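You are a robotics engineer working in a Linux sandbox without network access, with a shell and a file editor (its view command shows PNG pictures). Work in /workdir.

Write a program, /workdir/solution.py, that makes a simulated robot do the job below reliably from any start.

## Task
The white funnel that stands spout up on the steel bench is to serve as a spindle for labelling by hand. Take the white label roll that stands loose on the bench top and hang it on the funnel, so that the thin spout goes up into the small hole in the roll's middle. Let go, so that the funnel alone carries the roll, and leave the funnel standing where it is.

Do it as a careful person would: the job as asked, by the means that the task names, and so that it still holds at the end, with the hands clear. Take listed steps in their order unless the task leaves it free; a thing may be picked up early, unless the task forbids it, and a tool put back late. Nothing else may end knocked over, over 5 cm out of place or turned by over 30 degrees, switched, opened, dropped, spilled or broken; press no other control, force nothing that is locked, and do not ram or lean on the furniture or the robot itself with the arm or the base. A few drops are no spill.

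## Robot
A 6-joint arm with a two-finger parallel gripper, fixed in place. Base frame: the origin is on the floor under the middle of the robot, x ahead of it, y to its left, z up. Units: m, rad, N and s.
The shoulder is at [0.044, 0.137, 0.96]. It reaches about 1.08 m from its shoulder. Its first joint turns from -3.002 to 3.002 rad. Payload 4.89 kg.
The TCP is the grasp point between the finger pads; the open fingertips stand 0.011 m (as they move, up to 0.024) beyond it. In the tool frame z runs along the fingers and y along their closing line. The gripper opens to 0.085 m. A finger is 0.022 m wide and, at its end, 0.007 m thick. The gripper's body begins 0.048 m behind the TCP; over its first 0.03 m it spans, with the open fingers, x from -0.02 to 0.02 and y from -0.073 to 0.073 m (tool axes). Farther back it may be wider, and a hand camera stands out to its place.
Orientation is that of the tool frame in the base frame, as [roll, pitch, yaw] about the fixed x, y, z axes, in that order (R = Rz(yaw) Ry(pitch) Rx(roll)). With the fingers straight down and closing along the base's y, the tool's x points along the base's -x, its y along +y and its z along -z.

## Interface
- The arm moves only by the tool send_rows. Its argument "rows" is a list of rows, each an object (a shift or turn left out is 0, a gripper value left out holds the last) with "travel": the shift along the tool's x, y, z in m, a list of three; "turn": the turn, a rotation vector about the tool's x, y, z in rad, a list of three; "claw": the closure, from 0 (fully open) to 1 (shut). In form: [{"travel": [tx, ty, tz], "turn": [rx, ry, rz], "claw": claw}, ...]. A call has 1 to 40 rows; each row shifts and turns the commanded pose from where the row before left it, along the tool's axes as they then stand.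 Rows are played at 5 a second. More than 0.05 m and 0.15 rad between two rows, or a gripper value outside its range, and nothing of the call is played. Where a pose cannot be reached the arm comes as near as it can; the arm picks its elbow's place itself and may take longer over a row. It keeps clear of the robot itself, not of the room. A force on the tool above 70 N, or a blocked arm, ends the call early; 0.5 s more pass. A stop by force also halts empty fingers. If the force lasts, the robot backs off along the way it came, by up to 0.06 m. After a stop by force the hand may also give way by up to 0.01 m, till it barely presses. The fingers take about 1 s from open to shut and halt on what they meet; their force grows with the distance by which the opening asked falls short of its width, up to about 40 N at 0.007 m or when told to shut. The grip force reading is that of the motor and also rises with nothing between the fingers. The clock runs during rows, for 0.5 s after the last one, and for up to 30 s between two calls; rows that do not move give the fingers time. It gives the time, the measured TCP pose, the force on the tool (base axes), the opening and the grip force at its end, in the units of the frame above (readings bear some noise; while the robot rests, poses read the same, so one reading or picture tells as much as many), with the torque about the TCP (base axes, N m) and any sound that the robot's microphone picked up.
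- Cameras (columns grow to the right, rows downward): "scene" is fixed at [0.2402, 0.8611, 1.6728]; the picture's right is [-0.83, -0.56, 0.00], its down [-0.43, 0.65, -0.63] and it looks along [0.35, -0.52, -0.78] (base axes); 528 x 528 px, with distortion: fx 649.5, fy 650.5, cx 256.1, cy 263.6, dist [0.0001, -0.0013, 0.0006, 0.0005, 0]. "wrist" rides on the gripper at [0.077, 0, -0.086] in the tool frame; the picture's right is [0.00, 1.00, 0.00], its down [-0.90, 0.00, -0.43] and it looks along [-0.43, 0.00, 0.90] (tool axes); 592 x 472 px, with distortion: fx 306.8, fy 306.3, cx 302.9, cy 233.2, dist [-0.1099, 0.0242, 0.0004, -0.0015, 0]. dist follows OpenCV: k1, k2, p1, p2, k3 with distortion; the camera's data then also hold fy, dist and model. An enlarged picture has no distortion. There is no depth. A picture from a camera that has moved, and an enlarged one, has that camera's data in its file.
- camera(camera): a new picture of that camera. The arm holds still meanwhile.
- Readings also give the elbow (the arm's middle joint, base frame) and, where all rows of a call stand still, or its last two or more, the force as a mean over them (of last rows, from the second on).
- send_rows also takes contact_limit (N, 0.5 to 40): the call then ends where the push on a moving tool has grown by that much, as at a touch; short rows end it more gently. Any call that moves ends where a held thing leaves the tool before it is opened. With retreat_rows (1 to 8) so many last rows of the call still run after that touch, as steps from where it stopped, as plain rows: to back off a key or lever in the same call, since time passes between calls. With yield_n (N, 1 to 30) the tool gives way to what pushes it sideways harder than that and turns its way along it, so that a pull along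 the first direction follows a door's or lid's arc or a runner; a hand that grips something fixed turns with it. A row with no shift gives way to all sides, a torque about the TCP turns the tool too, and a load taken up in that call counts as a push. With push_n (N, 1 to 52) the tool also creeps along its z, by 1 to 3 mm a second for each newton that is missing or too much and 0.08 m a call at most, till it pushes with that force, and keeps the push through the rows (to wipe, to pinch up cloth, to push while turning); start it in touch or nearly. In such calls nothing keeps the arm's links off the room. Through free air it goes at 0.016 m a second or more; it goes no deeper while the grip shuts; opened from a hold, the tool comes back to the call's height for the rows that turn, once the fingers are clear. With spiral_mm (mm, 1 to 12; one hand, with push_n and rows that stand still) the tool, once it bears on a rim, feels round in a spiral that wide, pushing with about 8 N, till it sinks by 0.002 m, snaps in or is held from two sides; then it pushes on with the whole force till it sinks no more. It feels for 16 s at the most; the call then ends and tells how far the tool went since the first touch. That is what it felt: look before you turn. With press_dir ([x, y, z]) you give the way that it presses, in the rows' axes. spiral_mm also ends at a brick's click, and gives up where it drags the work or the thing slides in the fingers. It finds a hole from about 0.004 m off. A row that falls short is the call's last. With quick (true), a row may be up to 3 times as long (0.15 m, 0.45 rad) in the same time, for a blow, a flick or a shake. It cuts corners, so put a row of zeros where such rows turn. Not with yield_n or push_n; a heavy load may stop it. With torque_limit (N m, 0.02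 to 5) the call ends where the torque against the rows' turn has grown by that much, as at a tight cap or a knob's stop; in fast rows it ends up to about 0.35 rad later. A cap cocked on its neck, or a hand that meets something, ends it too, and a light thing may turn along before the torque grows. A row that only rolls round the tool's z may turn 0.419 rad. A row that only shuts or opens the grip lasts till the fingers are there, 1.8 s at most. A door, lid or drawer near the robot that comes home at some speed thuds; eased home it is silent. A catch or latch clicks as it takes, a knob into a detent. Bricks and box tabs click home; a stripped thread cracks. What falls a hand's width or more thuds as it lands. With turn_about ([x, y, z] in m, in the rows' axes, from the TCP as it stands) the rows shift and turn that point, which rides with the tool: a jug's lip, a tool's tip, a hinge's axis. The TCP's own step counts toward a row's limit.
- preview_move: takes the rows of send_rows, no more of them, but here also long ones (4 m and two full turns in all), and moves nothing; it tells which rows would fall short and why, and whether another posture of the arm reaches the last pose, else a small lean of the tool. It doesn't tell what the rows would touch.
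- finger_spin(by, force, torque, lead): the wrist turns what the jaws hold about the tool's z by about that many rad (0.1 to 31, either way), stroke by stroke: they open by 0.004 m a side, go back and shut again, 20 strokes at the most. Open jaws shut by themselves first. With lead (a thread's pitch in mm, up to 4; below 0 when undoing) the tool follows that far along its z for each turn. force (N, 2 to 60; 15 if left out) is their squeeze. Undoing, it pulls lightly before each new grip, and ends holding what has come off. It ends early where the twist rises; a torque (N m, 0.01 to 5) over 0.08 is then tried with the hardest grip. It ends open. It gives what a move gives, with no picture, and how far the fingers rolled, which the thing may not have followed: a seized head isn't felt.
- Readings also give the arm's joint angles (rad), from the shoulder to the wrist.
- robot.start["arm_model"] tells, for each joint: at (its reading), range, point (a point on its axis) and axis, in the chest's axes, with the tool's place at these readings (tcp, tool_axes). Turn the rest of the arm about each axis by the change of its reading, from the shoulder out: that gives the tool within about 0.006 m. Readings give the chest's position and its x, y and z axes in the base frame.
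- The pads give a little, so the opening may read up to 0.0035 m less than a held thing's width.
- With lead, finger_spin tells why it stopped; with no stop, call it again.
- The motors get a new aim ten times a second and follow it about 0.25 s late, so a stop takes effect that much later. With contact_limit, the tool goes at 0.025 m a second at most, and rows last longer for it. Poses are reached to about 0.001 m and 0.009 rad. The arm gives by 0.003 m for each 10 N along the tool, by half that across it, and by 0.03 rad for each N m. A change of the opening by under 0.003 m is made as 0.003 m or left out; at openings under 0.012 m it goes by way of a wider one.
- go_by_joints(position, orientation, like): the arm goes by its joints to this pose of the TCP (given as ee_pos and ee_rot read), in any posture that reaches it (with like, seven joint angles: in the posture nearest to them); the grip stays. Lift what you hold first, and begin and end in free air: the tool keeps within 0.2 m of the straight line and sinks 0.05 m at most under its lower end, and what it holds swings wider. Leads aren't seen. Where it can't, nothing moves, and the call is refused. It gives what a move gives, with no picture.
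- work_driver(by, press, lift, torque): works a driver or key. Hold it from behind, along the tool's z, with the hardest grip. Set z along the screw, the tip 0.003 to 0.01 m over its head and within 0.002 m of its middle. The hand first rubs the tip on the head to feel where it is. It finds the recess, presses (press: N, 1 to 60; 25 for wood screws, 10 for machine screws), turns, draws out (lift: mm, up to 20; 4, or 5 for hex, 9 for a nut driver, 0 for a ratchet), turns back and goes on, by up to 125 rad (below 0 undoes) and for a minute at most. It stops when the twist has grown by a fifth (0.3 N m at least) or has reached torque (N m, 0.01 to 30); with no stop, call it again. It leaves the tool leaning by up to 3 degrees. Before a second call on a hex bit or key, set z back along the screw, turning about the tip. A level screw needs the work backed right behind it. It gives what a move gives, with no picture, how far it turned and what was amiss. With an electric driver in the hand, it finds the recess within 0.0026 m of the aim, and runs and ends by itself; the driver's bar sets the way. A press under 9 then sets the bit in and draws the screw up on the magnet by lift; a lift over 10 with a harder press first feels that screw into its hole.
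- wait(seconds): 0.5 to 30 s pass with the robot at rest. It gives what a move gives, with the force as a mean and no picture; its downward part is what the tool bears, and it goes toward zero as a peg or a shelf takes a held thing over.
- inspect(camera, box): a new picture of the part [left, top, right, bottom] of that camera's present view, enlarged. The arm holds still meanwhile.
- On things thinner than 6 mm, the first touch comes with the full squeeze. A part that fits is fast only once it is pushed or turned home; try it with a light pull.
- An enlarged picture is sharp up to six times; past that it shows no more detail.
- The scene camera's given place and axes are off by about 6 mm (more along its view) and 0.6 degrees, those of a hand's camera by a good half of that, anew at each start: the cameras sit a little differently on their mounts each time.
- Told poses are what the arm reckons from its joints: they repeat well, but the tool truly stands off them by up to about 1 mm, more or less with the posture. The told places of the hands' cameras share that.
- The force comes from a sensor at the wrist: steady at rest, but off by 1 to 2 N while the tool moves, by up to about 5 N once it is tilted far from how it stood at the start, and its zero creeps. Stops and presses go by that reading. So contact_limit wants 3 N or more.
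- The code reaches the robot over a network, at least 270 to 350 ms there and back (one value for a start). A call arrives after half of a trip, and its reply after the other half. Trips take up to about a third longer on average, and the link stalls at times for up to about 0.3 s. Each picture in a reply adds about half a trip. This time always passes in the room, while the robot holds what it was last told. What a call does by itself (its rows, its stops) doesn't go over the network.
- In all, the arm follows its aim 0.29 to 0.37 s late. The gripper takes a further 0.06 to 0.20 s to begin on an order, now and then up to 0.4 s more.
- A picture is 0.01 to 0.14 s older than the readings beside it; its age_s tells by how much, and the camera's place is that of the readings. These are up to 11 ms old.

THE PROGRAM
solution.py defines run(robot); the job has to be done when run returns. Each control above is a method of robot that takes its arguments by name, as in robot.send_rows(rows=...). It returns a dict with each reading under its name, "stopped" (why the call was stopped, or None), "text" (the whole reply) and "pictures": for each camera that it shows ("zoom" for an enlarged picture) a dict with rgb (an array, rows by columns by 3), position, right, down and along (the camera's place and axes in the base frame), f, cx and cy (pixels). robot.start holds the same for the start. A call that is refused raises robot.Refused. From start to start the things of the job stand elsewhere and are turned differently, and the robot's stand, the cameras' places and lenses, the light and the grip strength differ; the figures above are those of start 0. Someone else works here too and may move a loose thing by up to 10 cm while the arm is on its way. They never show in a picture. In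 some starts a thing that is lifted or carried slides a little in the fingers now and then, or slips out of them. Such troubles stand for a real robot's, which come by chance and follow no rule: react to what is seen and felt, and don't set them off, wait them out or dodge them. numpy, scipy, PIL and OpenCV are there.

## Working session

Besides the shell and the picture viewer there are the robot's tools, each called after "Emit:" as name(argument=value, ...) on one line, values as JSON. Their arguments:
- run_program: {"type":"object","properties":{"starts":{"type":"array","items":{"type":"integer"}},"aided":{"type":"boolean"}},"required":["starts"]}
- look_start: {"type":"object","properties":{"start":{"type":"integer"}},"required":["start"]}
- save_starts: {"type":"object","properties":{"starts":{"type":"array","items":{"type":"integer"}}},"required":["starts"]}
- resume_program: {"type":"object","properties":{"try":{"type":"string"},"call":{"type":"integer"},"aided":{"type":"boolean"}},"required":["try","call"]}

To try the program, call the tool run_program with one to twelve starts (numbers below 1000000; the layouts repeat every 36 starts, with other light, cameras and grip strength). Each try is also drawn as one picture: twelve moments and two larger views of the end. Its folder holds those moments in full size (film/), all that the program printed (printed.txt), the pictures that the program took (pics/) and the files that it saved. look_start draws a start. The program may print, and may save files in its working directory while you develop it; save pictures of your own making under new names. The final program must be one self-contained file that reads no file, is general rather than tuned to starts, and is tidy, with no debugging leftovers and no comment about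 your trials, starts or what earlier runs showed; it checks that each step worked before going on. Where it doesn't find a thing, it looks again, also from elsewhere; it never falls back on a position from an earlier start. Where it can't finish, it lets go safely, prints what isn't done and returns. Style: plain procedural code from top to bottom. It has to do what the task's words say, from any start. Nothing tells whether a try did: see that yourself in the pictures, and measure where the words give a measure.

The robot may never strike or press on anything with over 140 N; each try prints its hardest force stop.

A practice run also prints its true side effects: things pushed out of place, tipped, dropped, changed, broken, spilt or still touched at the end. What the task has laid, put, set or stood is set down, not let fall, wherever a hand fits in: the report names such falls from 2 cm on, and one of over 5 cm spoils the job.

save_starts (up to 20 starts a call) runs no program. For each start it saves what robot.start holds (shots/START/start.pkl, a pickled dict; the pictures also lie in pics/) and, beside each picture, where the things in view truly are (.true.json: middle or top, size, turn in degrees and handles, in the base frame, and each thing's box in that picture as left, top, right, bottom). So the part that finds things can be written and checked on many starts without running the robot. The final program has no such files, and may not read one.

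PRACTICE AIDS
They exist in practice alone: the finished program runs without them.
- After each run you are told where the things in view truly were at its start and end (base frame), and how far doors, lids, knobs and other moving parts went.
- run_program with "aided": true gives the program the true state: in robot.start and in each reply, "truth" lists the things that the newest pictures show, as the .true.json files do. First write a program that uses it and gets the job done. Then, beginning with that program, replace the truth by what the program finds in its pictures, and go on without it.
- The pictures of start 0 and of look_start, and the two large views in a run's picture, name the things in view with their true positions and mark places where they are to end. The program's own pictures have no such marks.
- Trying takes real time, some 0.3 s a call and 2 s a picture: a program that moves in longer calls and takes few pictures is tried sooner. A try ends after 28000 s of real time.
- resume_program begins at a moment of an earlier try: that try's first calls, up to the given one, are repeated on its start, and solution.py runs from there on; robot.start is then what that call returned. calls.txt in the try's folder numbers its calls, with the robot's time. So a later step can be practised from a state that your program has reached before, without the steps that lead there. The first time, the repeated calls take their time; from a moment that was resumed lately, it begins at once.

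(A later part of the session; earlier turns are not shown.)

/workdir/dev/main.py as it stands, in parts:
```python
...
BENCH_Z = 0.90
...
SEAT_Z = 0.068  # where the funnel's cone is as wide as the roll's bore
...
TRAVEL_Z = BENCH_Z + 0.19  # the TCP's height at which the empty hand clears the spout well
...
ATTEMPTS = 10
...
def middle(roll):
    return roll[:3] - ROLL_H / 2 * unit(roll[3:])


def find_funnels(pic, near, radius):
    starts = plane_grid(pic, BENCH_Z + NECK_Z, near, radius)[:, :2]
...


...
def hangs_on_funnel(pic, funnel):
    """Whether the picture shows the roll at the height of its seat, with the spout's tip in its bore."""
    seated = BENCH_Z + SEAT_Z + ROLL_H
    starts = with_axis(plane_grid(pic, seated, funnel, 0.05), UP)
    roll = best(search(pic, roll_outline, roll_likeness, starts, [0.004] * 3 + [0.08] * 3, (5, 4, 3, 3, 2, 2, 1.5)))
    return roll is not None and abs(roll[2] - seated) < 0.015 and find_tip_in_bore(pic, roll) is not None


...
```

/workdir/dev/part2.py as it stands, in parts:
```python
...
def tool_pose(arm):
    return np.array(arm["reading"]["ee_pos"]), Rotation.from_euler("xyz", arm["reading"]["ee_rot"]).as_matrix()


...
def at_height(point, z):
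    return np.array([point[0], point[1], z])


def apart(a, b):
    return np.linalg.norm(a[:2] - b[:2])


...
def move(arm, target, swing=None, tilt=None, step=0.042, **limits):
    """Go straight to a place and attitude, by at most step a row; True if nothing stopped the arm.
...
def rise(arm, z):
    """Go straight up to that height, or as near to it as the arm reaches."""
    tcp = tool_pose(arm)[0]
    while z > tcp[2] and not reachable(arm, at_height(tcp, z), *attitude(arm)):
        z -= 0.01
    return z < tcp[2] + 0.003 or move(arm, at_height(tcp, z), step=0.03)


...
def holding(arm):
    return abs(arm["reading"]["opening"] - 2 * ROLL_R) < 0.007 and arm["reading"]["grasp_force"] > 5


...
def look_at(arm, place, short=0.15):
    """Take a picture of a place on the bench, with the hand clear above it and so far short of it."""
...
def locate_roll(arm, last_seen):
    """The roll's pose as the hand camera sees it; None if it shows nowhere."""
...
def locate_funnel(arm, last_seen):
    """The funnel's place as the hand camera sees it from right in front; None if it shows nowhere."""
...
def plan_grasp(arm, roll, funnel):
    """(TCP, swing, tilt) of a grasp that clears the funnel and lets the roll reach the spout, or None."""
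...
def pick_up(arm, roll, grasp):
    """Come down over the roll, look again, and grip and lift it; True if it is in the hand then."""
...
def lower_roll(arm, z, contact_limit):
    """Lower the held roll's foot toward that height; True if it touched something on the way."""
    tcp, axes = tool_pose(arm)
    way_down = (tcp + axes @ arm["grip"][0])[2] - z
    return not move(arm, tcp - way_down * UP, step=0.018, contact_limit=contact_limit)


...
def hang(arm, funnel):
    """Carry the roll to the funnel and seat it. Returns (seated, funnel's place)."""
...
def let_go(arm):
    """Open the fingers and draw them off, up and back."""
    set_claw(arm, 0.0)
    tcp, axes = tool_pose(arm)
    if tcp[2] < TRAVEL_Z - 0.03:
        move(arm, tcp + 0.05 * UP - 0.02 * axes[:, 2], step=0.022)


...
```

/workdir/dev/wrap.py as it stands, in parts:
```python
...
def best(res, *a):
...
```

```bash
cd /workdir/dev && cat build.sh && wc -l part1.py part2.py && cat part1.py
```

```text
cd /workdir/dev; cat part1.py part2.py > main.py; cat main.py "$@" > ../solution.py; python -c "import main"
  403 part1.py
  414 part2.py
  817 total
"""Hang the label roll on the spout of the upturned funnel.

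The roll is taken across its sides with the hand tilted so that the hand camera looks down through
its core. Things are found by laying their outlines on the edges in a picture: roughly with the
scene camera, exactly with the hand camera, whose mount is first measured against the finger pads.
"""
import cv2
import numpy as np
from scipy.spatial.transform import Rotation

UP = np.array([0.0, 0.0, 1.0])
DEG = np.pi / 180

# Sizes in metres. Heights on a thing count from its foot.
BENCH_Z = 0.90
ROLL_R, CORE_R, BORE_R, ROLL_H = 0.035, 0.014, 0.0124, 0.058
RIM_R, RIM_Z, CONE_R, CONE_Z = 0.0575, 0.001, 0.056, 0.003
NECK_R, NECK_Z, TIP_R, TIP_BORE_R, TIP_Z = 0.008, 0.075, 0.0057, 0.0044, 0.125
SEAT_Z = 0.068  # where the funnel's cone is as wide as the roll's bore
PAD_HALF_WIDTH, PAD_THICKNESS, PAD_SKIN, PAD_END, PAD_CORNER = 0.0105, 0.0066, 0.0003, 0.0107, 0.0083

# The hand's attitude is a swing (its heading less the bearing from the arm's base) and a tilt
# (of the fingers from straight down, with the camera on top).
SWING, TILT, STEEPEST_TILT = 8 * DEG, 42 * DEG, 54 * DEG
GRIP_DEPTH = 0.022  # of the TCP under the roll's upper face
TRAVEL_Z = BENCH_Z + 0.19  # the TCP's height at which the empty hand clears the spout well
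HOVER_Z = BENCH_Z + TIP_Z + 0.014  # the carried roll's foot, just over the spout's tip
CARRY_Z = HOVER_Z + ROLL_H - GRIP_DEPTH  # the TCP's height then
ATTEMPTS = 10


# ---------------------------------------------------------------- pictures

def unit(v):
    return v / np.maximum(np.linalg.norm(v, axis=-1, keepdims=True), 1e-9)


def camera_axes(pic):
    return np.array([pic["right"], pic["down"], pic["along"]], float)


def project(pic, points):
    """Pixels (column, row) of base-frame points; far off the picture where they are out of view."""
    local = (points - pic["position"]) @ camera_axes(pic).T
    depth = np.maximum(local[..., 2], 1e-4)
    x, y = np.clip(local[..., 0] / depth, -2, 2), np.clip(local[..., 1] / depth, -2, 2)
    k1, k2, p1, p2, k3 = pic["dist"]
    r2 = x * x + y * y
    gain = 1 + r2 * (k1 + r2 * (k2 + r2 * k3))
    u = pic["f"] * (x * gain + 2 * p1 * x * y + p2 * (r2 + 2 * x * x)) + pic["cx"]
    v = pic["fy"] * (y * gain + p1 * (r2 + 2 * y * y) + 2 * p2 * x * y) + pic["cy"]
    return np.where((local[..., 2:] > 0.01) & (r2[..., None] < 3), np.stack([u, v], -1), -1e4)


def sample(image, pixels):
    """Interpolated values of an image at pixels of shape (m, n, 2); zero outside it."""
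    return cv2.remap(image, pixels.astype(np.float32), None, cv2.INTER_LINEAR)


def prepare(pic, shift=(0, 0, 0)):
    """The picture with its edges worked out, and its camera moved by shift (in its own axes)."""
    colour = cv2.GaussianBlur(np.asarray(pic["rgb"], np.float32), (0, 0), 0.7)
    grey = colour.mean(axis=2)
    slope = np.dstack([cv2.Sobel(grey, cv2.CV_32F, 1, 0), cv2.Sobel(grey, cv2.CV_32F, 0, 1)]) / 8
    steep = np.linalg.norm(slope, axis=2)
    grain = max(float(np.median(steep)), 0.4)
    angle = 2 * np.arctan2(slope[..., 1], slope[..., 0])
    weight = steep ** 2 / (steep ** 2 + (3 * grain) ** 2)
    free = np.zeros(grey.shape, np.float32)
    free[2:-2, 2:-2] = 1
    glare = cv2.erode((grey > 240).astype(np.float32), np.ones((3, 3), np.uint8)) * (1 - weight)
    return dict(pic, position=pic["position"] + np.array(shift) @ camera_axes(pic),
                fy=pic.get("fy", pic["f"]), dist=np.array(pic.get("dist", np.zeros(5)), float),
                colour=colour, grey=grey, slope=slope, grain=grain, free=free, glare=glare,
                direction=np.dstack([weight * np.cos(angle), weight * np.sin(angle)]))


def plane_grid(pic, z, near, radius, pitch=2):
    """Points of the level plane at z, about pitch pixels apart, that lie within radius of near."""
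    rows, columns = pic["grey"].shape
    pixels = np.stack(np.meshgrid(np.arange(0.0, columns, pitch), np.arange(0.0, rows, pitch)), -1)
    matrix = np.array([[pic["f"], 0, pic["cx"]], [0, pic["fy"], pic["cy"]], [0, 0, 1]])
    flat = cv2.undistortPoints(pixels.reshape(-1, 1, 2), matrix, pic["dist"])[:, 0]
    rays = np.c_[flat, np.ones(len(flat))] @ camera_axes(pic)
    rays = rays[rays[:, 2] < -0.1]
    points = pic["position"] + rays * (z - pic["position"][2]) / rays[:, 2:]
    return points[np.linalg.norm(points[:, :2] - near[:2], axis=1) < radius]


# ---------------------------------------------------------------- outlines
# An outline is a list of parts, each for many placings at once: points on an edge, points a step
# further along it, which of them show, and the sign of the brightness step there (0: either).

def facing(pic, feet, axes):
    """Frames of round things, turned to the camera, with its distance from and height along their axes."""
    axes = np.broadcast_to(axes, feet.shape)
    height = ((pic["position"] - feet) * axes).sum(axis=1, keepdims=True)
    across = pic["position"] - feet - height * axes + [1e-7, 2e-7, 0]
    front = unit(across)
    frame = [v[:, None] for v in (feet, front, np.cross(axes, front), axes)]
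    return frame, np.linalg.norm(across, axis=1, keepdims=True), height


def on_round(frame, radius, height, angle):
    foot, front, side, axis = frame
    radius, height, angle = (np.asarray(v)[..., None] for v in (radius, height, angle))
    return foot + radius * (np.cos(angle) * front + np.sin(angle) * side) + height * axis


def ring(frame, radius, height, count, sign=0, least_cosine=-1.0):
    """A circle about the axis; it shows as far round from the front as least_cosine tells."""
    angle = (np.arange(count) + 0.5) * 2 * np.pi / count
    points = on_round(frame, radius, height, angle)
    shown = np.broadcast_to(np.cos(angle) >= least_cosine, points.shape[:2])
    return points, on_round(frame, radius, height, angle + 0.01), shown, sign


def grazing_cosine(low, high, distance, height):
    """Cosine of the angle at which the view grazes a round wall from low to high (radius, height)."""
    slant = (low[0] - high[0]) / (high[1] - low[1])
    return (low[0] - slant * (height - low[1])) / distance


def flanks(frame, low, high, distance, height, count):
    """The two straight edges of a round wall's silhouette."""
    cosine = grazing_cosine(low, high, distance, height)
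    angle = np.arccos(np.clip(cosine, -1, 1)) * np.repeat([1, -1], count)
    share = np.tile(np.linspace(0.1, 0.9, count), 2)
    points, ahead = (on_round(frame, low[0] + s * (high[0] - low[0]), low[1] + s * (high[1] - low[1]), angle)
                     for s in (share, share + 0.01))
    return points, ahead, np.broadcast_to(np.abs(cosine) < 0.9, angle.shape), 0


def roll_frames(pic, poses):
    """A roll's pose is the middle of its upper (or nearer) face, then its axis out of that face."""
    axes = unit(poses[:, 3:])
    return facing(pic, poses[:, :3] - ROLL_H * axes, axes)


def roll_outline(pic, poses, detail):
    """Two groups of parts: the roll's body, and its core."""
    frame, distance, height = roll_frames(pic, poses)
    wall = (ROLL_R, 0.0), (ROLL_R, ROLL_H)
    body = [ring(frame, ROLL_R, ROLL_H, 20 * detail),
            flanks(frame, *wall, distance, height, 4 * detail),
            ring(frame, ROLL_R, 0.0, 20 * detail, 0, grazing_cosine(*wall, distance, height) + 0.1)]
    return body, [ring(frame, CORE_R, ROLL_H, 8 * detail, -1), ring(frame, BORE_R, ROLL_H, 8 * detail, -1)]


def held_roll_outline(pic, poses, detail):
    """What shows of a roll between the fingers: its face, and the bore's far end through the core."""
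    frame, distance, height = roll_frames(pic, poses)
    points, ahead, _, sign = ring(frame, BORE_R, 0.0, 12 * detail, 1)
    at_face = points + (pic["position"] - points) * (ROLL_H / height)[..., None] - poses[:, None, :3]
    far_end = points, ahead, np.linalg.norm(at_face, axis=2) < BORE_R - 0.001, sign
    core = [ring(frame, CORE_R, ROLL_H, 8 * detail, -1), ring(frame, BORE_R, ROLL_H, 8 * detail, -1)]
    return [ring(frame, ROLL_R, ROLL_H, 20 * detail), far_end], core


def funnel_frames(pic, places):
    return facing(pic, np.c_[places, np.full(len(places), BENCH_Z)], UP)


def tip_outline(pic, places, detail):
    """Two groups of parts: the outer and the inner edge of the spout's tip."""
    frame = funnel_frames(pic, places)[0]
    return [ring(frame, TIP_R, TIP_Z, 6 * detail)], [ring(frame, TIP_BORE_R, TIP_Z, 6 * detail)]


def funnel_outline(pic, places, detail):
    """Two groups of parts: the funnel's cone, and its spout."""
    frame, distance, height = funnel_frames(pic, places)
    cone, spout = ((CONE_R, CONE_Z), (NECK_R, NECK_Z)), ((NECK_R, NECK_Z), (TIP_R, TIP_Z))
    outer, inner = tip_outline(pic, places, detail)
    return ([ring(frame, RIM_R, RIM_Z, 30 * detail, 0, grazing_cosine(*cone, distance, height)),
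             flanks(frame, *cone, distance, height, 5 * detail)],
            [flanks(frame, *spout, distance, height, 6 * detail)] + outer + inner)


def pad_outline(tcp, axes, opening, shifts):
    """The edges of the open finger pads, moved against each shift of the hand camera."""
    w, inner, outer = PAD_HALF_WIDTH, opening / 2 - PAD_SKIN, opening / 2 + PAD_THICKNESS
    edges = [((w, outer - 0.001, PAD_CORNER), (w, inner + 0.002, PAD_CORNER)),
             ((0.006, inner, PAD_END), (-0.006, inner, PAD_END)),
             ((-w, inner, 0.002), (-w, inner, -0.02)),
             ((w, outer, 0.0), (w, outer, PAD_CORNER - 0.002))]
    outline = []
    for side in (1, -1):
        for edge in edges:
            a, b = (tcp + axes @ (np.array(end) * [1, side, 1]) for end in edge)
            points = np.linspace(a, b, 8) - shifts[:, None]
            outline.append((points, points + 0.01 * (b - a), np.ones(points.shape[:2], bool), -side))
    return outline


# ---------------------------------------------------------------- fitting outlines to pictures

def outline_pixels(pic, outline):
    """Pixels, edge normals, visibility and signs of all points of an outline."""
    points, ahead, shown = (np.concatenate([part[k] for part in outline], axis=1) for k in range(3))
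    pixels = project(pic, points)
    normals = unit(project(pic, ahead) - pixels)[..., ::-1] * [1, -1]
    signs = np.concatenate([np.full(part[0].shape[1], part[3]) for part in outline])
    return pixels, normals, shown & (sample(pic["free"], pixels) > 0.99), signs


def agreement(pic, groups, field, lenient):
    """For each placing, how well the picture's edges run along both groups of an outline (0 to 1).

    If lenient, the first group, a white thing's outer edge, is taken on trust where glare hides it."""
    product = 1.0
    for outline, trust in zip(groups, (0.75 * lenient, 0.0)):
        pixels, normals, shown, signs = outline_pixels(pic, outline)
        found, nx, ny = sample(field, pixels), normals[..., 0], normals[..., 1]
        along = found[..., 0] * (nx * nx - ny * ny) + found[..., 1] * 2 * nx * ny
        along = (along + trust * sample(pic["glare"], pixels)) * shown
        product = product * np.maximum(along.sum(axis=1) / np.maximum(shown.sum(axis=1), 0.35 * len(signs)), 0)
    return np.sqrt(product)


def nearest_edges(pic, pixels, normals, signs, reach):
    """Distance along each normal to the clearest edge within reach, and whether there is one."""
    steps = np.arange(-reach - 0.25, reach + 0.3, 0.25)
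    slope = sample(pic["slope"], pixels[:, None] + steps[None, :, None] * normals[:, None])
    across = (slope * normals[:, None]).sum(axis=2)
    across = np.where(signs[:, None] == 0, np.abs(across), across * signs[:, None])
    peak = (across >= np.roll(across, 1, axis=1)) & (across >= np.roll(across, -1, axis=1))
    peak &= (across > 2.5 * pic["grain"]) & (across > 0.85 * np.linalg.norm(slope, axis=2))
    peak[:, [0, -1]] = False
    merit = peak * np.sqrt(np.abs(across)) * np.exp(-(steps / reach) ** 2)
    return steps[merit.argmax(axis=1)], peak.any(axis=1)


def fit(pic, model, guess, spread, reaches):
    """Move a model's parameters, each by about its spread at most, till its outline lies on edges.

    Returns them with the share of the outline that found an edge."""
    spread = np.array(spread, float)
    values = np.array(guess, float)
    nudges = np.vstack([np.zeros(len(spread)), np.diag(spread * 0.01)])
    for reach in reaches:
        pixels, normals, shown, signs = outline_pixels(pic, model(values + nudges))
        gap, found = nearest_edges(pic, pixels[0], normals[0], signs, reach)
        found &= shown.all(axis=0)
        rates = ((pixels[1:] - pixels[0]) * normals[0]).sum(axis=2).T / 0.01
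        step = np.zeros(len(spread))
        for _ in range(4):
            weighted = rates.T * found / (1 + ((gap - rates @ step) / (0.3 * reach)) ** 2)
            step = np.linalg.solve(weighted @ rates + np.eye(len(spread)), weighted @ gap + (guess - values) / spread)
        values += step * spread
    return values, found.sum() / max(shown[0].sum(), 1)


def search(pic, outline_of, likeness_of, starts, spread, reaches=(3, 3, 2, 2, 1.5), lenient=True):
    """The placings near starts that the picture bears out best, as (score, parameters), best first."""
    field = cv2.GaussianBlur(pic["direction"], (0, 0), 1.2)
    scores = np.zeros(len(starts))
    for first in range(0, len(starts), 4000):
        batch = np.arange(first, min(first + 4000, len(starts)))
        likeness = likeness_of(pic, starts[batch])
        batch, likeness = batch[likeness > 0.2], likeness[likeness > 0.2]
        if len(batch):
            scores[batch] = likeness * agreement(pic, outline_of(pic, starts[batch], 1), field, lenient)
    results = []
    while len(results) < 6 and scores.size and scores.max() > 0.03:
        start = starts[scores.argmax()]
        scores[(np.abs(starts - start) < 1.5 * np.array(spread)).all(axis=1)] = 0
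        values = fit(pic, lambda v: sum(outline_of(pic, v, 4), []), start, spread, reaches)[0][None]
        score = likeness_of(pic, values) * agreement(pic, outline_of(pic, values, 4), pic["direction"], lenient)
        results.append((float(score[0]), values[0]))
    return sorted(results, key=lambda result: -result[0])


def best(results, least_score=0.5):
    return results[0][1] if results and results[0][0] > least_score else None


def mean_over(pic, image, points):
    """Mean of an image (with channels) over those points of each placing that are in view."""
    pixels = project(pic, points)
    shown = (sample(pic["free"], pixels) > 0.99)[..., None]
    return (sample(image, pixels) * shown).sum(axis=1) / np.maximum(shown.sum(axis=1), 1)


def whiteness(colour):
    """1 for a light, colourless surface, falling to 0 for a dark or coloured one."""
    tint = np.ptp(colour, axis=1) / (colour.max(axis=1) + 1)
    return np.clip((0.4 - tint) / 0.15, 0, 1) * np.clip((colour.mean(axis=1) - 30) / 40, 0, 1)


def roll_likeness(pic, poses):
    """0 to 1: a white face, turned to the camera, with a dark, brownish core in its middle."""
    frame, distance, height = roll_frames(pic, poses)
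    face = mean_over(pic, pic["colour"], ring(frame, 0.024, ROLL_H, 8)[0])
    core = (mean_over(pic, pic["colour"], ring(frame, 0.011, ROLL_H, 8)[0]) + 1) / (face + 1)
    darker = np.clip((0.85 - core[:, 2]) / 0.3, 0, 1)
    browner = np.clip((1 - core[:, 2] / core[:, 0]) / 0.15, 0, 1)
    return whiteness(face) * darker * (0.5 + 0.5 * browner) * (height - ROLL_H > 0.2 * distance)[:, 0]


def funnel_likeness(pic, places):
    """0 to 1: a white, evenly shaded cone."""
    frame = funnel_frames(pic, places)[0]
    height = np.repeat([0.018, 0.034, 0.05], 7)
    radius = np.interp(height, [CONE_Z, NECK_Z], [CONE_R, NECK_R])
    points = on_round(frame, radius, height, np.tile(np.linspace(-1.3, 1.3, 7), 3))
    means = mean_over(pic, np.dstack([pic["colour"], np.linalg.norm(pic["slope"], axis=2)]), points)
    roughness = means[:, 3] / (means[:, :3].mean(axis=1) + 1)
    return whiteness(means[:, :3]) * np.clip((0.08 - roughness) / 0.05, 0, 1)


# ---------------------------------------------------------------- finding things in one picture

def heading(angle):
    return np.array([np.cos(angle), np.sin(angle), 0.0])


def with_axis(faces, axis):
    return np.c_[faces, np.tile(axis, (len(faces), 1))]


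def middle(roll):
    return roll[:3] - ROLL_H / 2 * unit(roll[3:])


def find_funnels(pic, near, radius):
    starts = plane_grid(pic, BENCH_Z + NECK_Z, near, radius)[:, :2]
    return search(pic, funnel_outline, funnel_likeness, starts, [0.005] * 2, lenient=False)


def find_rolls(pic, near, radius):
    """Rolls that stand on the bench; failing that, also such as lean on something or lie on their side."""
    faces = plane_grid(pic, BENCH_Z + ROLL_H, near, radius)
    results = search(pic, roll_outline, roll_likeness, with_axis(faces, UP), [0.005, 0.005, 0.0001] + [0.001] * 3)
    if best(results, 0.65) is not None:
        return results
    starts = [np.zeros((0, 6))]
    for lean, count, raised in ((0, 1, 0.008), (15, 8, 0), (30, 12, 0), (50, 16, 0), (70, 18, 0), (90, 24, 0)):
        z = BENCH_Z + raised + ROLL_R * np.sin(lean * DEG) + ROLL_H * np.cos(lean * DEG)
        faces = plane_grid(pic, z, near, radius)
        pixels = project(pic, faces[:, None])[:, 0].round().astype(int)
        lighter = cv2.dilate(pic["grey"], np.ones((61, 61), np.uint8))
        core = (pic["grey"] < 0.6 * lighter) & (pic["colour"][..., 0] > 1.15 * pic["colour"][..., 2])
        faces = faces[cv2.dilate(core.astype(np.uint8), np.ones((9, 9), np.uint8))[pixels[:, 1], pixels[:, 0]] > 0]
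        for angle in np.arange(count) * 2 * np.pi / count:
            starts.append(with_axis(faces, np.sin(lean * DEG) * heading(angle) + np.cos(lean * DEG) * UP))
    results += search(pic, roll_outline, roll_likeness, np.vstack(starts), [0.005, 0.005, 0.001] + [0.1] * 3,
                      (5, 4, 3, 3, 2, 2, 1.5), lenient=False)
    return sorted(results, key=lambda result: -result[0])


def find_held_roll(pic, tcp, axes):
    """The pose of the roll between the fingers, wherever it has slid to, or None."""
    starts = []
    for lean in np.arange(10, 81, 5) * DEG:
        axis = axes @ [np.sin(lean), 0, -np.cos(lean)]
        across, along = np.meshgrid(np.arange(-0.02, 0.0201, 0.001), np.arange(0.002, 0.042, 0.002))
        faces = tcp + along.reshape(-1, 1) * axis + across.reshape(-1, 1) * np.cross(axes[:, 1], axis)
        starts.append(with_axis(faces, axis))
    return best(search(pic, held_roll_outline, roll_likeness, np.vstack(starts), [0.002] * 3 + [0.05] * 3,
                       (7, 6, 5, 4, 3, 3, 2, 2, 1.5)))


def find_tip(pic, near, radius):
    """The funnel's place, going by the tip of its spout alone, or None."""
    starts = plane_grid(pic, BENCH_Z + TIP_Z, near, radius, 1)[:, :2]
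    return best(search(pic, tip_outline, lambda _, places: np.ones(len(places)), starts, [0.001] * 2, (2, 1.5, 1, 1)),
                0.58)


def bore_pixels(pic, roll, height):
    """The pixels inside the roll's bore at that height."""
    edge = project(pic, ring(roll_frames(pic, roll[None])[0], BORE_R - 0.0005, height, 36)[0])[0]
    return cv2.fillConvexPoly(np.zeros(pic["grey"].shape, np.uint8), edge.round().astype(np.int32), 1)


def find_tip_in_bore(pic, roll):
    """The funnel's place from the tip of its spout, seen in or through the roll's bore, or None."""
    axis = unit(roll[3:])
    depth = np.clip((roll[2] - BENCH_Z - TIP_Z) / axis[2], 0, ROLL_H)
    window = bore_pixels(pic, roll, ROLL_H) & bore_pixels(pic, roll, ROLL_H - depth)
    return find_tip(dict(pic, free=pic["free"] * window), roll[:3] - depth * axis, 0.016)


def hangs_on_funnel(pic, funnel):
    """Whether the picture shows the roll at the height of its seat, with the spout's tip in its bore."""
    seated = BENCH_Z + SEAT_Z + ROLL_H
    starts = with_axis(plane_grid(pic, seated, funnel, 0.05), UP)
    roll = best(search(pic, roll_outline, roll_likeness, starts, [0.004] * 3 + [0.08] * 3, (5, 4, 3, 3, 2, 2, 1.5)))
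    return roll is not None and abs(roll[2] - seated) < 0.015 and find_tip_in_bore(pic, roll) is not None


def find_camera_shift(pic, tcp, axes, opening):
    """The hand camera's true place less its told one, in its own axes, and the share of the pads seen."""
    def model(shifts):
        return pad_outline(tcp, axes, opening, shifts @ camera_axes(pic))

    across, along = np.arange(-0.012, 0.0121, 0.001), np.arange(-0.024, 0.0241, 0.001)
    shifts = np.stack(np.meshgrid(across, across, along), -1).reshape(-1, 3)
    pixels, normals, _, signs = outline_pixels(pic, model(shifts))
    slope = cv2.GaussianBlur(pic["slope"] / (pic["grey"][..., None] + 20), (0, 0), 1.2)
    contrast = np.tanh((sample(slope, pixels) * normals).sum(axis=2) * signs / 0.05).mean(axis=1)
    return fit(pic, model, shifts[contrast.argmax()], [0.003] * 3, (3, 2, 2, 1.5))
```

```bash
cd /workdir/dev && cat part2.py && cat wrap.py
```

```text
# ---------------------------------------------------------------- the arm

def tool_pose(arm):
    return np.array(arm["reading"]["ee_pos"]), Rotation.from_euler("xyz", arm["reading"]["ee_rot"]).as_matrix()


def bearing(arm, point):
    return np.arctan2(point[1] - arm["base"][1], point[0] - arm["base"][0])


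def at_height(point, z):
    return np.array([point[0], point[1], z])


def apart(a, b):
    return np.linalg.norm(a[:2] - b[:2])


def hand_axes(arm, tcp, swing, tilt):
    ahead = heading(bearing(arm, tcp) + swing)
    x, z = np.cos(tilt) * ahead + np.sin(tilt) * UP, np.sin(tilt) * ahead - np.cos(tilt) * UP
    return np.column_stack([x, np.cross(z, x), z])


def attitude(arm):
    tcp, axes = tool_pose(arm)
    swing = (np.arctan2(axes[0, 1], -axes[1, 1]) - bearing(arm, tcp)) % (2 * np.pi)
    return swing, np.arctan2(axes[2, 0], -axes[2, 2])


def arm_chain(arm, joints):
    """The joints' points and axes, and the tool's place and axes, at these joint angles."""
    model = arm["model"]
    turn, offset = arm["chest axes"], arm["chest position"]
    points, axes = [], []
    for point, axis, angle in zip(np.array(model["point"]), np.array(model["axis"]), joints - model["at"]):
        points.append(turn @ point + offset)
        axes.append(turn @ axis)
        turn = turn @ Rotation.from_rotvec(axis * angle).as_matrix()
        offset = points[-1] - turn @ point
    return np.array(points), np.array(axes), turn @ model["tcp"] + offset, turn @ np.array(model["tool_axes"]).T


def joint_points(arm, tcp, swing, tilt):
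    """Where the joints stand at this pose of the hand, or None if it can't be reached with a bent elbow."""
    wanted = hand_axes(arm, tcp, swing, tilt)
    low, high = np.array(arm["model"]["range"]).T
    low[3] = 0.2
    joints = np.array([bearing(arm, tcp) - 0.15, 0.6, 0, 1.3, 1.9 + abs(tilt), np.pi / 2, np.pi - 0.15 - swing])
    for _ in range(30):
        points, axes, place, turn = arm_chain(arm, joints)
        error = np.r_[tcp - place, 0.3 * Rotation.from_matrix(wanted @ turn.T).as_rotvec()]
        if np.linalg.norm(error) < 0.0005:
            return points
        rates = np.c_[np.cross(axes, place - points), 0.3 * axes]
        step = np.linalg.solve(rates @ rates.T + 1e-4 * np.eye(7), rates @ error)
        joints = np.clip(joints + step / max(1, np.abs(step).max() / 0.4), low, high)
    return None


def reachable(arm, tcp, swing, tilt):
    return joint_points(arm, tcp, swing, tilt) is not None


def tilt_to_reach(arm, tcp):
    """The least tilt, from the usual one on, at which the hand gets to this place."""
    tilts = np.arange(TILT, STEEPEST_TILT, 4 * DEG)
    return next((tilt for tilt in tilts if reachable(arm, tcp, SWING, tilt)), STEEPEST_TILT)


def rows_along(arm, way, count):
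    """So many rows that follow a way, which gives (TCP, swing, tilt) from 0 to 1, easing in and out."""
    place, axes = tool_pose(arm)
    rows = []
    for time in np.arange(1, count + 1) / count:
        pose = way(time * time * (3 - 2 * time))
        next_place, next_axes = pose[0], hand_axes(arm, *pose)
        rows.append({"travel": (axes.T @ (next_place - place)).tolist(),
                     "turn": Rotation.from_matrix(axes.T @ next_axes).as_rotvec().tolist()})
        place, axes = next_place, next_axes
    return rows


def move(arm, target, swing=None, tilt=None, step=0.042, **limits):
    """Go straight to a place and attitude, by at most step a row; True if nothing stopped the arm.

    Where a wide turn of the hand would fall out of reach, the way bows in toward the base."""
    first = np.r_[tool_pose(arm)[0], attitude(arm)]
    last = np.r_[target, first[3] if swing is None else swing, first[4] if tilt is None else tilt]
    bow = 0.0

    def way(share):
        state = first + share * (last - first)
        return state[:3] - bow * np.sin(np.pi * share) * heading(bearing(arm, state)), state[3], state[4]

    if np.abs(last - first)[3:].sum() > 0.6:
        while bow < 0.25 and not all(reachable(arm, *way(share)) for share in (0.15, 0.3, 0.5, 0.7, 0.85)):
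            bow += 0.04
    rows = rows_along(arm, way, 1)
    while any(np.linalg.norm(row["travel"]) > step or np.linalg.norm(row["turn"]) > 0.135 for row in rows):
        rows = rows_along(arm, way, len(rows) * 9 // 8 + 1)
    for start in range(0, len(rows), 40):
        arm["reading"] = arm["robot"].send_rows(rows=rows[start:start + 40], **limits)
        if arm["reading"]["stopped"]:
            return False
    return True


def rise(arm, z):
    """Go straight up to that height, or as near to it as the arm reaches."""
    tcp = tool_pose(arm)[0]
    while z > tcp[2] and not reachable(arm, at_height(tcp, z), *attitude(arm)):
        z -= 0.01
    return z < tcp[2] + 0.003 or move(arm, at_height(tcp, z), step=0.03)


def set_claw(arm, closure):
    arm["reading"] = arm["robot"].send_rows(rows=[{"claw": closure}])


def holding(arm):
    return abs(arm["reading"]["opening"] - 2 * ROLL_R) < 0.007 and arm["reading"]["grasp_force"] > 5


def look(arm):
    """A picture of the hand camera, whose mount is measured whenever the open pads show better than before."""
    pic = arm["robot"].camera(camera="wrist")["pictures"]["wrist"]
    if arm["pads seen"] < 0.9 and arm["reading"]["opening"] > 0.083:
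        shift, seen = find_camera_shift(prepare(pic), *tool_pose(arm), arm["reading"]["opening"])
        if seen > arm["pads seen"]:
            arm["camera shift"], arm["pads seen"] = shift, seen
    return prepare(pic, arm["camera shift"])


def look_at(arm, place, short=0.15):
    """Take a picture of a place on the bench, with the hand clear above it and so far short of it."""
    distance = np.clip(apart(place, arm["base"]), 0.6, 1.04) - short
    stand = at_height(arm["base"] + distance * heading(bearing(arm, place)), CARRY_Z + 0.23 * short)
    tilt = tilt_to_reach(arm, stand)
    if np.linalg.norm(stand - tool_pose(arm)[0]) > 0.01 or not np.allclose(attitude(arm), (SWING, tilt), atol=0.05):
        rise(arm, TRAVEL_Z)
        move(arm, stand, SWING, tilt)
    return look(arm)


def places_to_look(arm, find, last_seen):
    """Where a thing was last, where the scene camera has something like it, and then all along the bench."""
    if last_seen is not None:
        yield last_seen
    scene = prepare(arm["robot"].camera(camera="scene")["pictures"]["scene"])
    for score, values in find(scene, arm["base"], 1.2)[:3]:
        if score > 0.3:
            yield values
    if last_seen is not None:
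        for side in (1, -1):
            yield last_seen[:2] + 0.17 * heading(bearing(arm, last_seen) + side * np.pi / 2)[:2]
    for angle in np.arange(10, 101, 18) * DEG:
        yield arm["base"] + 0.85 * heading(angle)


def locate_roll(arm, last_seen):
    """The roll's pose as the hand camera sees it; None if it shows nowhere."""
    for place in places_to_look(arm, find_rolls, last_seen):
        roll = best(find_rolls(look_at(arm, place), place, 0.35))
        if roll is not None:
            return roll
    return None


def locate_funnel(arm, last_seen):
    """The funnel's place as the hand camera sees it from right in front; None if it shows nowhere."""
    for place in places_to_look(arm, find_funnels, last_seen):
        for _ in range(3):
            pic = look_at(arm, place, 0.2 if holding(arm) else 0.15)
            funnel = best(find_funnels(pic, place, 0.35))
            if funnel is None and pic["glare"].mean() > 0.3:
                # In glare all that shows of the funnel is the mouth of its spout, from straight above.
                funnel = find_tip(look_at(arm, place, 0.01), place, 0.04)
            if funnel is None:
                break
            if apart(funnel, place) < 0.06:
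                return funnel
            place = funnel
    return None


# ---------------------------------------------------------------- taking the roll

def room_by_funnel(arm, tcp, swing, tilt, funnel):
    """The least gap to the funnel while hand and wrist come straight down to this pose; -1 if out of reach."""
    points = joint_points(arm, tcp, swing, tilt)
    if points is None or not reachable(arm, at_height(tcp, TRAVEL_Z - 0.02), swing, tilt):
        return -1.0
    hand = np.array([[0, side * y, z, r] for side in (1, -1) for y, z, r in
                     ((0.05, 0, 0.016), (0.055, -0.03, 0.02), (0.055, -0.06, 0.022))]
                    + [[0, 0, z, 0.045] for z in (-0.09, -0.14, -0.19, -0.24)] + [[0.077, 0, -0.09, 0.025]])
    wrist = np.linspace(points[4], 1.4 * points[5] - 0.4 * points[4], 5)
    centres = np.vstack([tcp + hand[:, :3] @ hand_axes(arm, tcp, swing, tilt).T, wrist])
    radii = np.r_[hand[:, 3], [0.05] * len(wrist)]
    heights = np.linspace(0, TIP_Z, 20)
    widths = np.interp(heights, [0, NECK_Z, TIP_Z], [RIM_R, NECK_R, TIP_R])
    beside = np.linalg.norm(centres[:, :2] - funnel, axis=1)[:, None] - widths
    above = centres[:, 2:] - BENCH_Z - heights
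    return (np.hypot(np.maximum(beside, 0), np.maximum(above, 0)).min(axis=1) - radii).min()


def plan_grasp(arm, roll, funnel):
    """(TCP, swing, tilt) of a grasp that clears the funnel and lets the roll reach the spout, or None."""
    axis = unit(roll[3:])
    options = []
    if axis[2] > np.cos(25 * DEG):
        least_tilt = tilt_to_reach(arm, at_height(funnel, CARRY_Z) + 0.012 * heading(bearing(arm, funnel)))
        for swing in np.array([SWING / DEG, 25, 335, 45, 315, 65, 295, 90, 270]) * DEG:
            options += [(roll[:3] - GRIP_DEPTH * axis, swing, tilt) for tilt in (least_tilt, STEEPEST_TILT)]
    else:
        for end in (axis, -axis) if axis[2] < np.cos(70 * DEG) else (axis,):
            tcp = middle(roll) + (ROLL_H / 2 - GRIP_DEPTH) * end + 0.002 * UP
            swing = np.clip((np.arctan2(end[1], end[0]) - bearing(arm, tcp)) % (2 * np.pi), SWING, 340 * DEG)
            options.append((tcp, swing, STEEPEST_TILT - np.arccos(end[2])))
        options.sort(key=lambda option: abs(option[1] - np.pi))
    roomiest, most_room = None, -0.5
    for option in options:
        room = room_by_funnel(arm, *option, funnel)
        if room > 0.01:
            return option
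        if room > most_room:
            roomiest, most_room = option, room
    return roomiest


def pick_up(arm, roll, grasp):
    """Come down over the roll, look again, and grip and lift it; True if it is in the hand then."""
    tcp, swing, tilt = grasp
    if not (move(arm, at_height(tcp, TRAVEL_Z - 0.01), swing, tilt) and move(arm, tcp + 0.06 * UP)):
        return False
    seen = best(find_rolls(look(arm), roll, 0.06))
    if seen is None or apart(middle(seen), middle(roll)) > 0.02:
        return False
    tcp = tcp + middle(seen) - middle(roll)
    if apart(tcp, tool_pose(arm)[0]) > 0.003:
        move(arm, tcp + 0.055 * UP)
    move(arm, tcp, step=0.018, contact_limit=6)
    if np.linalg.norm(tool_pose(arm)[0] - tcp) > 0.008:
        return False
    set_claw(arm, 1.0)
    axis = tool_pose(arm)[1].T @ unit(seen[3:])
    axis *= -np.sign(axis[2])
    arm["grip"] = (GRIP_DEPTH - ROLL_H) * axis, axis  # the roll's foot and axis, in the tool's axes
    return holding(arm) and rise(arm, CARRY_Z + 0.005) and holding(arm)


# ---------------------------------------------------------------- hanging it on the spout

def foot_of(roll):
    return roll[:3] - ROLL_H * unit(roll[3:])


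def look_at_held_roll(arm):
    """A picture, and the roll's pose in it (None if it isn't seen); notes how it now sits in the fingers."""
    for _ in range(2):
        pic = look(arm)
        tcp, axes = tool_pose(arm)
        roll = find_held_roll(pic, tcp, axes)
        if roll is not None:
            arm["grip"] = axes.T @ (foot_of(roll) - tcp), axes.T @ unit(roll[3:])
            break
        arm["reading"] = arm["robot"].wait(seconds=0.5)
        if not holding(arm):
            break
    return pic, roll


def bring_roll(arm, foot, step=0.042):
    """Bring the held roll's foot to a place, as upright as the reach allows; True if it got there."""
    offset, axis = arm["grip"]
    upright = np.arctan2(axis[0], -axis[2])
    for tilt in np.minimum(upright + np.arange(0, 9, 2) * DEG, STEEPEST_TILT + 10 * DEG):
        tcp = foot - hand_axes(arm, foot, SWING, tilt) @ offset
        if reachable(arm, tcp, SWING, tilt):
            return move(arm, tcp, SWING, tilt, step) and holding(arm)
    return False


def lower_roll(arm, z, contact_limit):
    """Lower the held roll's foot toward that height; True if it touched something on the way."""
    tcp, axes = tool_pose(arm)
    way_down = (tcp + axes @ arm["grip"][0])[2] - z
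    return not move(arm, tcp - way_down * UP, step=0.018, contact_limit=contact_limit)


def sight_point(pic, roll):
    """Where the camera's view through the roll's bore meets the height of the spout's tip."""
    ray = middle(roll) - pic["position"]
    return (pic["position"] + ray * (BENCH_Z + TIP_Z - pic["position"][2]) / ray[2])[:2]


def line_up(arm, funnel):
    """Sight the spout through the bore, then centre the roll over it. Returns (lined up, funnel's place)."""
    confirmed = False
    for _ in range(8):
        pic, roll = look_at_held_roll(arm)
        if roll is None:
            break
        sight = sight_point(pic, roll)
        aimed = apart(sight, funnel) < 0.005
        tip = find_tip_in_bore(pic, roll) if apart(sight, funnel) < 0.015 else None
        if tip is not None or (aimed and confirmed):
            funnel = funnel if tip is None else tip
            centred = apart(foot_of(roll), funnel) < 0.0015 and unit(roll[3:])[2] > np.cos(3 * DEG)
            return centred or bring_roll(arm, at_height(funnel, HOVER_Z), 0.03), funnel
        if aimed:
            seen = locate_funnel(arm, funnel)
            if seen is None or not holding(arm):
                break
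            confirmed, funnel = apart(seen, funnel) < 0.006, seen
        if not bring_roll(arm, at_height(funnel + foot_of(roll)[:2] - sight, HOVER_Z), 0.03):
            break
    return False, funnel


def lower_onto_spout(arm):
    """Lower the roll till the cone bears it; True if it is seated with the spout in its bore."""
    for _ in range(3):
        touched = lower_roll(arm, BENCH_Z + SEAT_Z - 0.006, 3.5)
        pic, roll = look_at_held_roll(arm)
        if roll is None:
            return False
        tip = find_tip_in_bore(pic, roll)
        if foot_of(roll)[2] < BENCH_Z + SEAT_Z + 0.008:
            return touched or tip is not None
        if tip is None or apart(tip, foot_of(roll)) > 0.004:
            return False
    return False


def hang(arm, funnel):
    """Carry the roll to the funnel and seat it. Returns (seated, funnel's place)."""
    tcp = tool_pose(arm)[0]
    beside = funnel + unit(tcp[:2] - funnel) * min(0.15, apart(tcp, funnel))
    if not bring_roll(arm, at_height(beside, HOVER_Z + 0.005)):
        return False, funnel
    for _ in range(3):
        lined_up, funnel = line_up(arm, funnel)
        if not lined_up:
            break
        top = tool_pose(arm)[0][2]
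        if lower_onto_spout(arm):
            return True, funnel
        if not (holding(arm) and rise(arm, top + 0.005)):
            break
    return False, funnel


def set_down(arm, place, funnel):
    """Stand the held roll back on the bench near that place, clear of the funnel."""
    place = funnel + unit(place[:2] - funnel) * max(0.14, apart(place, funnel))
    rise(arm, TRAVEL_Z)
    bring_roll(arm, at_height(place, HOVER_Z))
    for _ in range(3):
        if holding(arm) and tool_pose(arm)[0][2] > BENCH_Z + ROLL_H - 0.01:
            lower_roll(arm, BENCH_Z - 0.01, 5)


def let_go(arm):
    """Open the fingers and draw them off, up and back."""
    set_claw(arm, 0.0)
    tcp, axes = tool_pose(arm)
    if tcp[2] < TRAVEL_Z - 0.03:
        move(arm, tcp + 0.05 * UP - 0.02 * axes[:, 2], step=0.022)


# ---------------------------------------------------------------- the job

def run(robot):
    chest, chest_axes = np.array(robot.start["chest position"]), np.array(robot.start["chest axes"]).T
    model = robot.start["arm_model"]
    arm = {"robot": robot, "reading": robot.start, "model": model, "chest position": chest, "chest axes": chest_axes,
           "base": chest + chest_axes @ model["point"][0], "camera shift": np.zeros(3), "pads seen": 0.4}
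    funnel = roll_place = None
    problem = "every attempt to take and seat the roll failed"
    for _ in range(ATTEMPTS):
        funnel = locate_funnel(arm, funnel)
        if funnel is None:
            problem = "no bare, upright funnel was found"
            break
        roll = locate_roll(arm, roll_place)
        if roll is None:
            problem = "the roll was not found on the bench"
            break
        roll_place = middle(roll)
        grasp = plan_grasp(arm, roll, funnel)
        if grasp is None:
            problem = "the roll lies out of the hand's reach"
            break
        if not pick_up(arm, roll, grasp):
            print("The roll is not in the hand; looking for it again.")
            let_go(arm)
            continue

        seated, funnel = hang(arm, funnel)
        if not seated:
            print("The roll could not be seated; setting it down." if holding(arm) else "The roll slipped out.")
            if holding(arm):
                set_down(arm, roll_place, funnel)
        roll_place = tool_pose(arm)[0]
        let_go(arm)
        if apart(roll_place, funnel) < 0.06:
            if any(hangs_on_funnel(look_at(arm, funnel, short), funnel) for short in (0.15, 0.08)):
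                print("Done: the roll hangs on the funnel's spout and the hand is clear.")
                return
    rise(arm, TRAVEL_Z)
    print(f"Not done: the roll is not seen to hang on the funnel; {problem}.")


# ======== development logging
import pickle as _pk
_L = []; _P = []
def _wrap(name):
    f = globals()[name]
    def g(*a, **k):
        r = f(*a, **k)
        _L.append(f'   {name} -> {_fmt(r)}')
        return r
    globals()[name] = g
def _fmt(r):
    if isinstance(r, np.ndarray): return str(r.round(4).tolist())
    if isinstance(r, (tuple, list)): return '(' + ', '.join(_fmt(x) for x in r[:3]) + ')'
    if isinstance(r, float): return f'{r:.3f}'
    return str(r)
_best = best
def best(res, *a):
    _L.append('   best ' + _fmt(res[:1]) + str([round(x[0], 2) for x in res[1:3]])); return _best(res, *a)
for _n in ('find_camera_shift', 'plan_grasp', 'pick_up', 'line_up', 'lower_onto_spout', 'hangs_on_funnel'): _wrap(_n)
class _R:
    def __init__(s, r): s.r = r; s.start = r.start; s.Refused = r.Refused; s.last = r.start
    def __getattr__(s, n):
        def g(**k):
            r = getattr(s.r, n)(**k)
            tr = [(t['name'][0], t['centre'], t.get('tilt')) for t in r.get('truth', []) if t['name'] in ('label roll', 'funnel')]
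            if 'ee_pos' in r:
                s.last = r
                _L.append(f"{r['time']} {n}{len(k.get('rows', []))} {r['ee_pos']} F{r['contact_force']} o{r['opening']} g{r['grasp_force']} {str(r['stopped'])[:50]} {tr}" + (' THUD' if 'thud' in r['text'] else ''))
            else:
                _L.append(f"pic{len(_P)} {k} {tr}"); _P.append((k['camera'], r['pictures'][k['camera']], {a: b for a, b in s.last.items() if a != 'pictures'}, tr))
            return r
        return g
_run = run
def run(robot):
    try: _run(_R(robot))
    finally:
        open('lines.txt', 'w').write('\n'.join(_L) + '\n'); _pk.dump(_P, open('pics.pkl', 'wb'))
```

```bash
cd /workdir/dev && cat x_drop.py; ls /workdir; ls /workdir/tries 2>/dev/null | tail -12; grep -n "best(find_funnels" part2.py
```

```text
# ======== development: let the roll fall near the funnel once
_line_up = line_up
_d = {'n': 0}
def line_up(arm, funnel):
    _d['n'] += 1
    if _d['n'] == 1:
        k = round(float(funnel[0]), 1), round(float(funnel[1]), 1)
        off = {(0.3, 0.8): 0.095, (0.4, 0.8): 0.075, (0.4, 0.9): 0.075, (0.9, 0.3): 0.055, (0.6, 0.5): 0.035, (0.7, 0.4): 0.012, (0.5, 0.8): 0.085}.get(k, 0.065)
        look_at_held_roll(arm)
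        bring_roll(arm, at_height(funnel + off * unit(tool_pose(arm)[0][:2] - funnel), HOVER_Z))
        set_claw(arm, 0.0); arm['reading'] = arm['robot'].wait(seconds=1.5); _L.append(f'==== dropped at {off}')
        return False, funnel
    return _line_up(arm, funnel)
dev
f.png
k2.py
kin.py
m.png
m_scene_0.png
m_scene_1.png
m_scene_2.png
m_scene_3.png
m_wrist_0.png
m_wrist_1.png
m_wrist_2.png
m_wrist_3.png
mont.py
pics
runs
shots
solution.py
start0
summ.py
177:            funnel = best(find_funnels(pic, place, 0.35))
```

```bash
cd /workdir/dev && python - <<'EOF'
s = open('part2.py').read()
s = s.replace("funnel = best(find_funnels(pic, place, 0.35))", "funnel = best(find_funnels(pic, place, 0.35), 0.57)")
s = s.replace('''def set_down(arm, place, funnel):''', '''def slide_funnel(arm, funnel, place):
    """Draw the funnel along the bench to that place, by the roll that is seated on it; returns where it gets to."""
    start = tool_pose(arm)[0]
    move(arm, start + at_height(place - funnel, 0.002), step=0.018, contact_limit=10)
    lower_roll(arm, BENCH_Z + SEAT_Z - 0.006, 3.5)
    return funnel + (tool_pose(arm)[0] - start)[:2]


def set_down(arm, place, funnel):''')
old = s[s.index("    funnel = roll_place = None\n"):]
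new = '''    funnel = roll_place = None
    home = None  # the funnel's place, kept from the moment that a falling roll may have knocked it aside
    problem = "every attempt to take and seat the roll failed"
    for _ in range(ATTEMPTS):
        funnel = locate_funnel(arm, funnel)
        if funnel is None:
            problem = "no bare, upright funnel was found"
            break
        roll = locate_roll(arm, roll_place)
        if roll is None:
            problem = "the roll was not found on the bench"
            break
        roll_place = middle(roll)
        grasp = plan_grasp(arm, roll, funnel)
        if grasp is None:
            problem = "the roll lies out of the hand's reach"
            break
        if not pick_up(arm, roll, grasp):
            print("The roll is not in the hand; looking for it again.")
            let_go(arm)
            continue

        seated, funnel = hang(arm, funnel)
        if seated:
            if home is not None and apart(funnel, home) > 0.02:
                print("The funnel was knocked aside; sliding it back.")
                funnel = slide_funnel(arm, funnel, home)
        elif holding(arm):
            print("The roll could not be seated; setting it down.")
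            set_down(arm, roll_place, funnel)
        else:
            print("The roll slipped out of the hand; looking for it again.")
            if home is None and apart(tool_pose(arm)[0], funnel) < 0.12:
                home = funnel
        roll_place = tool_pose(arm)[0]
        let_go(arm)

        if apart(roll_place, funnel) < 0.06:
            if any(hangs_on_funnel(look_at(arm, funnel, short), funnel) for short in (0.15, 0.08)):
                if home is not None and apart(funnel, home) > 0.04:
                    print("Not done: the roll hangs on the spout, but the funnel is out of its place.")
                else:
                    print("Done: the roll hangs on the funnel's spout and the hand is clear.")
                return
    rise(arm, TRAVEL_Z)
    print(f"Not done: the roll is not seen to hang on the funnel; {problem}.")
'''
s = s.replace(old, new)
open('part2.py', 'w').write(s)
EOF
sh build.sh wrap.py x_drop.py; ls /workdir/runs | tail; ls /workdir/runs/$(ls /workdir/runs | tail -1)
```

```text
020_start17
020_start18
020_start19
020_start43
021_start0
021_start13
021_start15
021_start16
021_start19
021_start5
calls.txt
film
film.png
lines.txt
pics
pics.pkl
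printed.txt
solution.py
```

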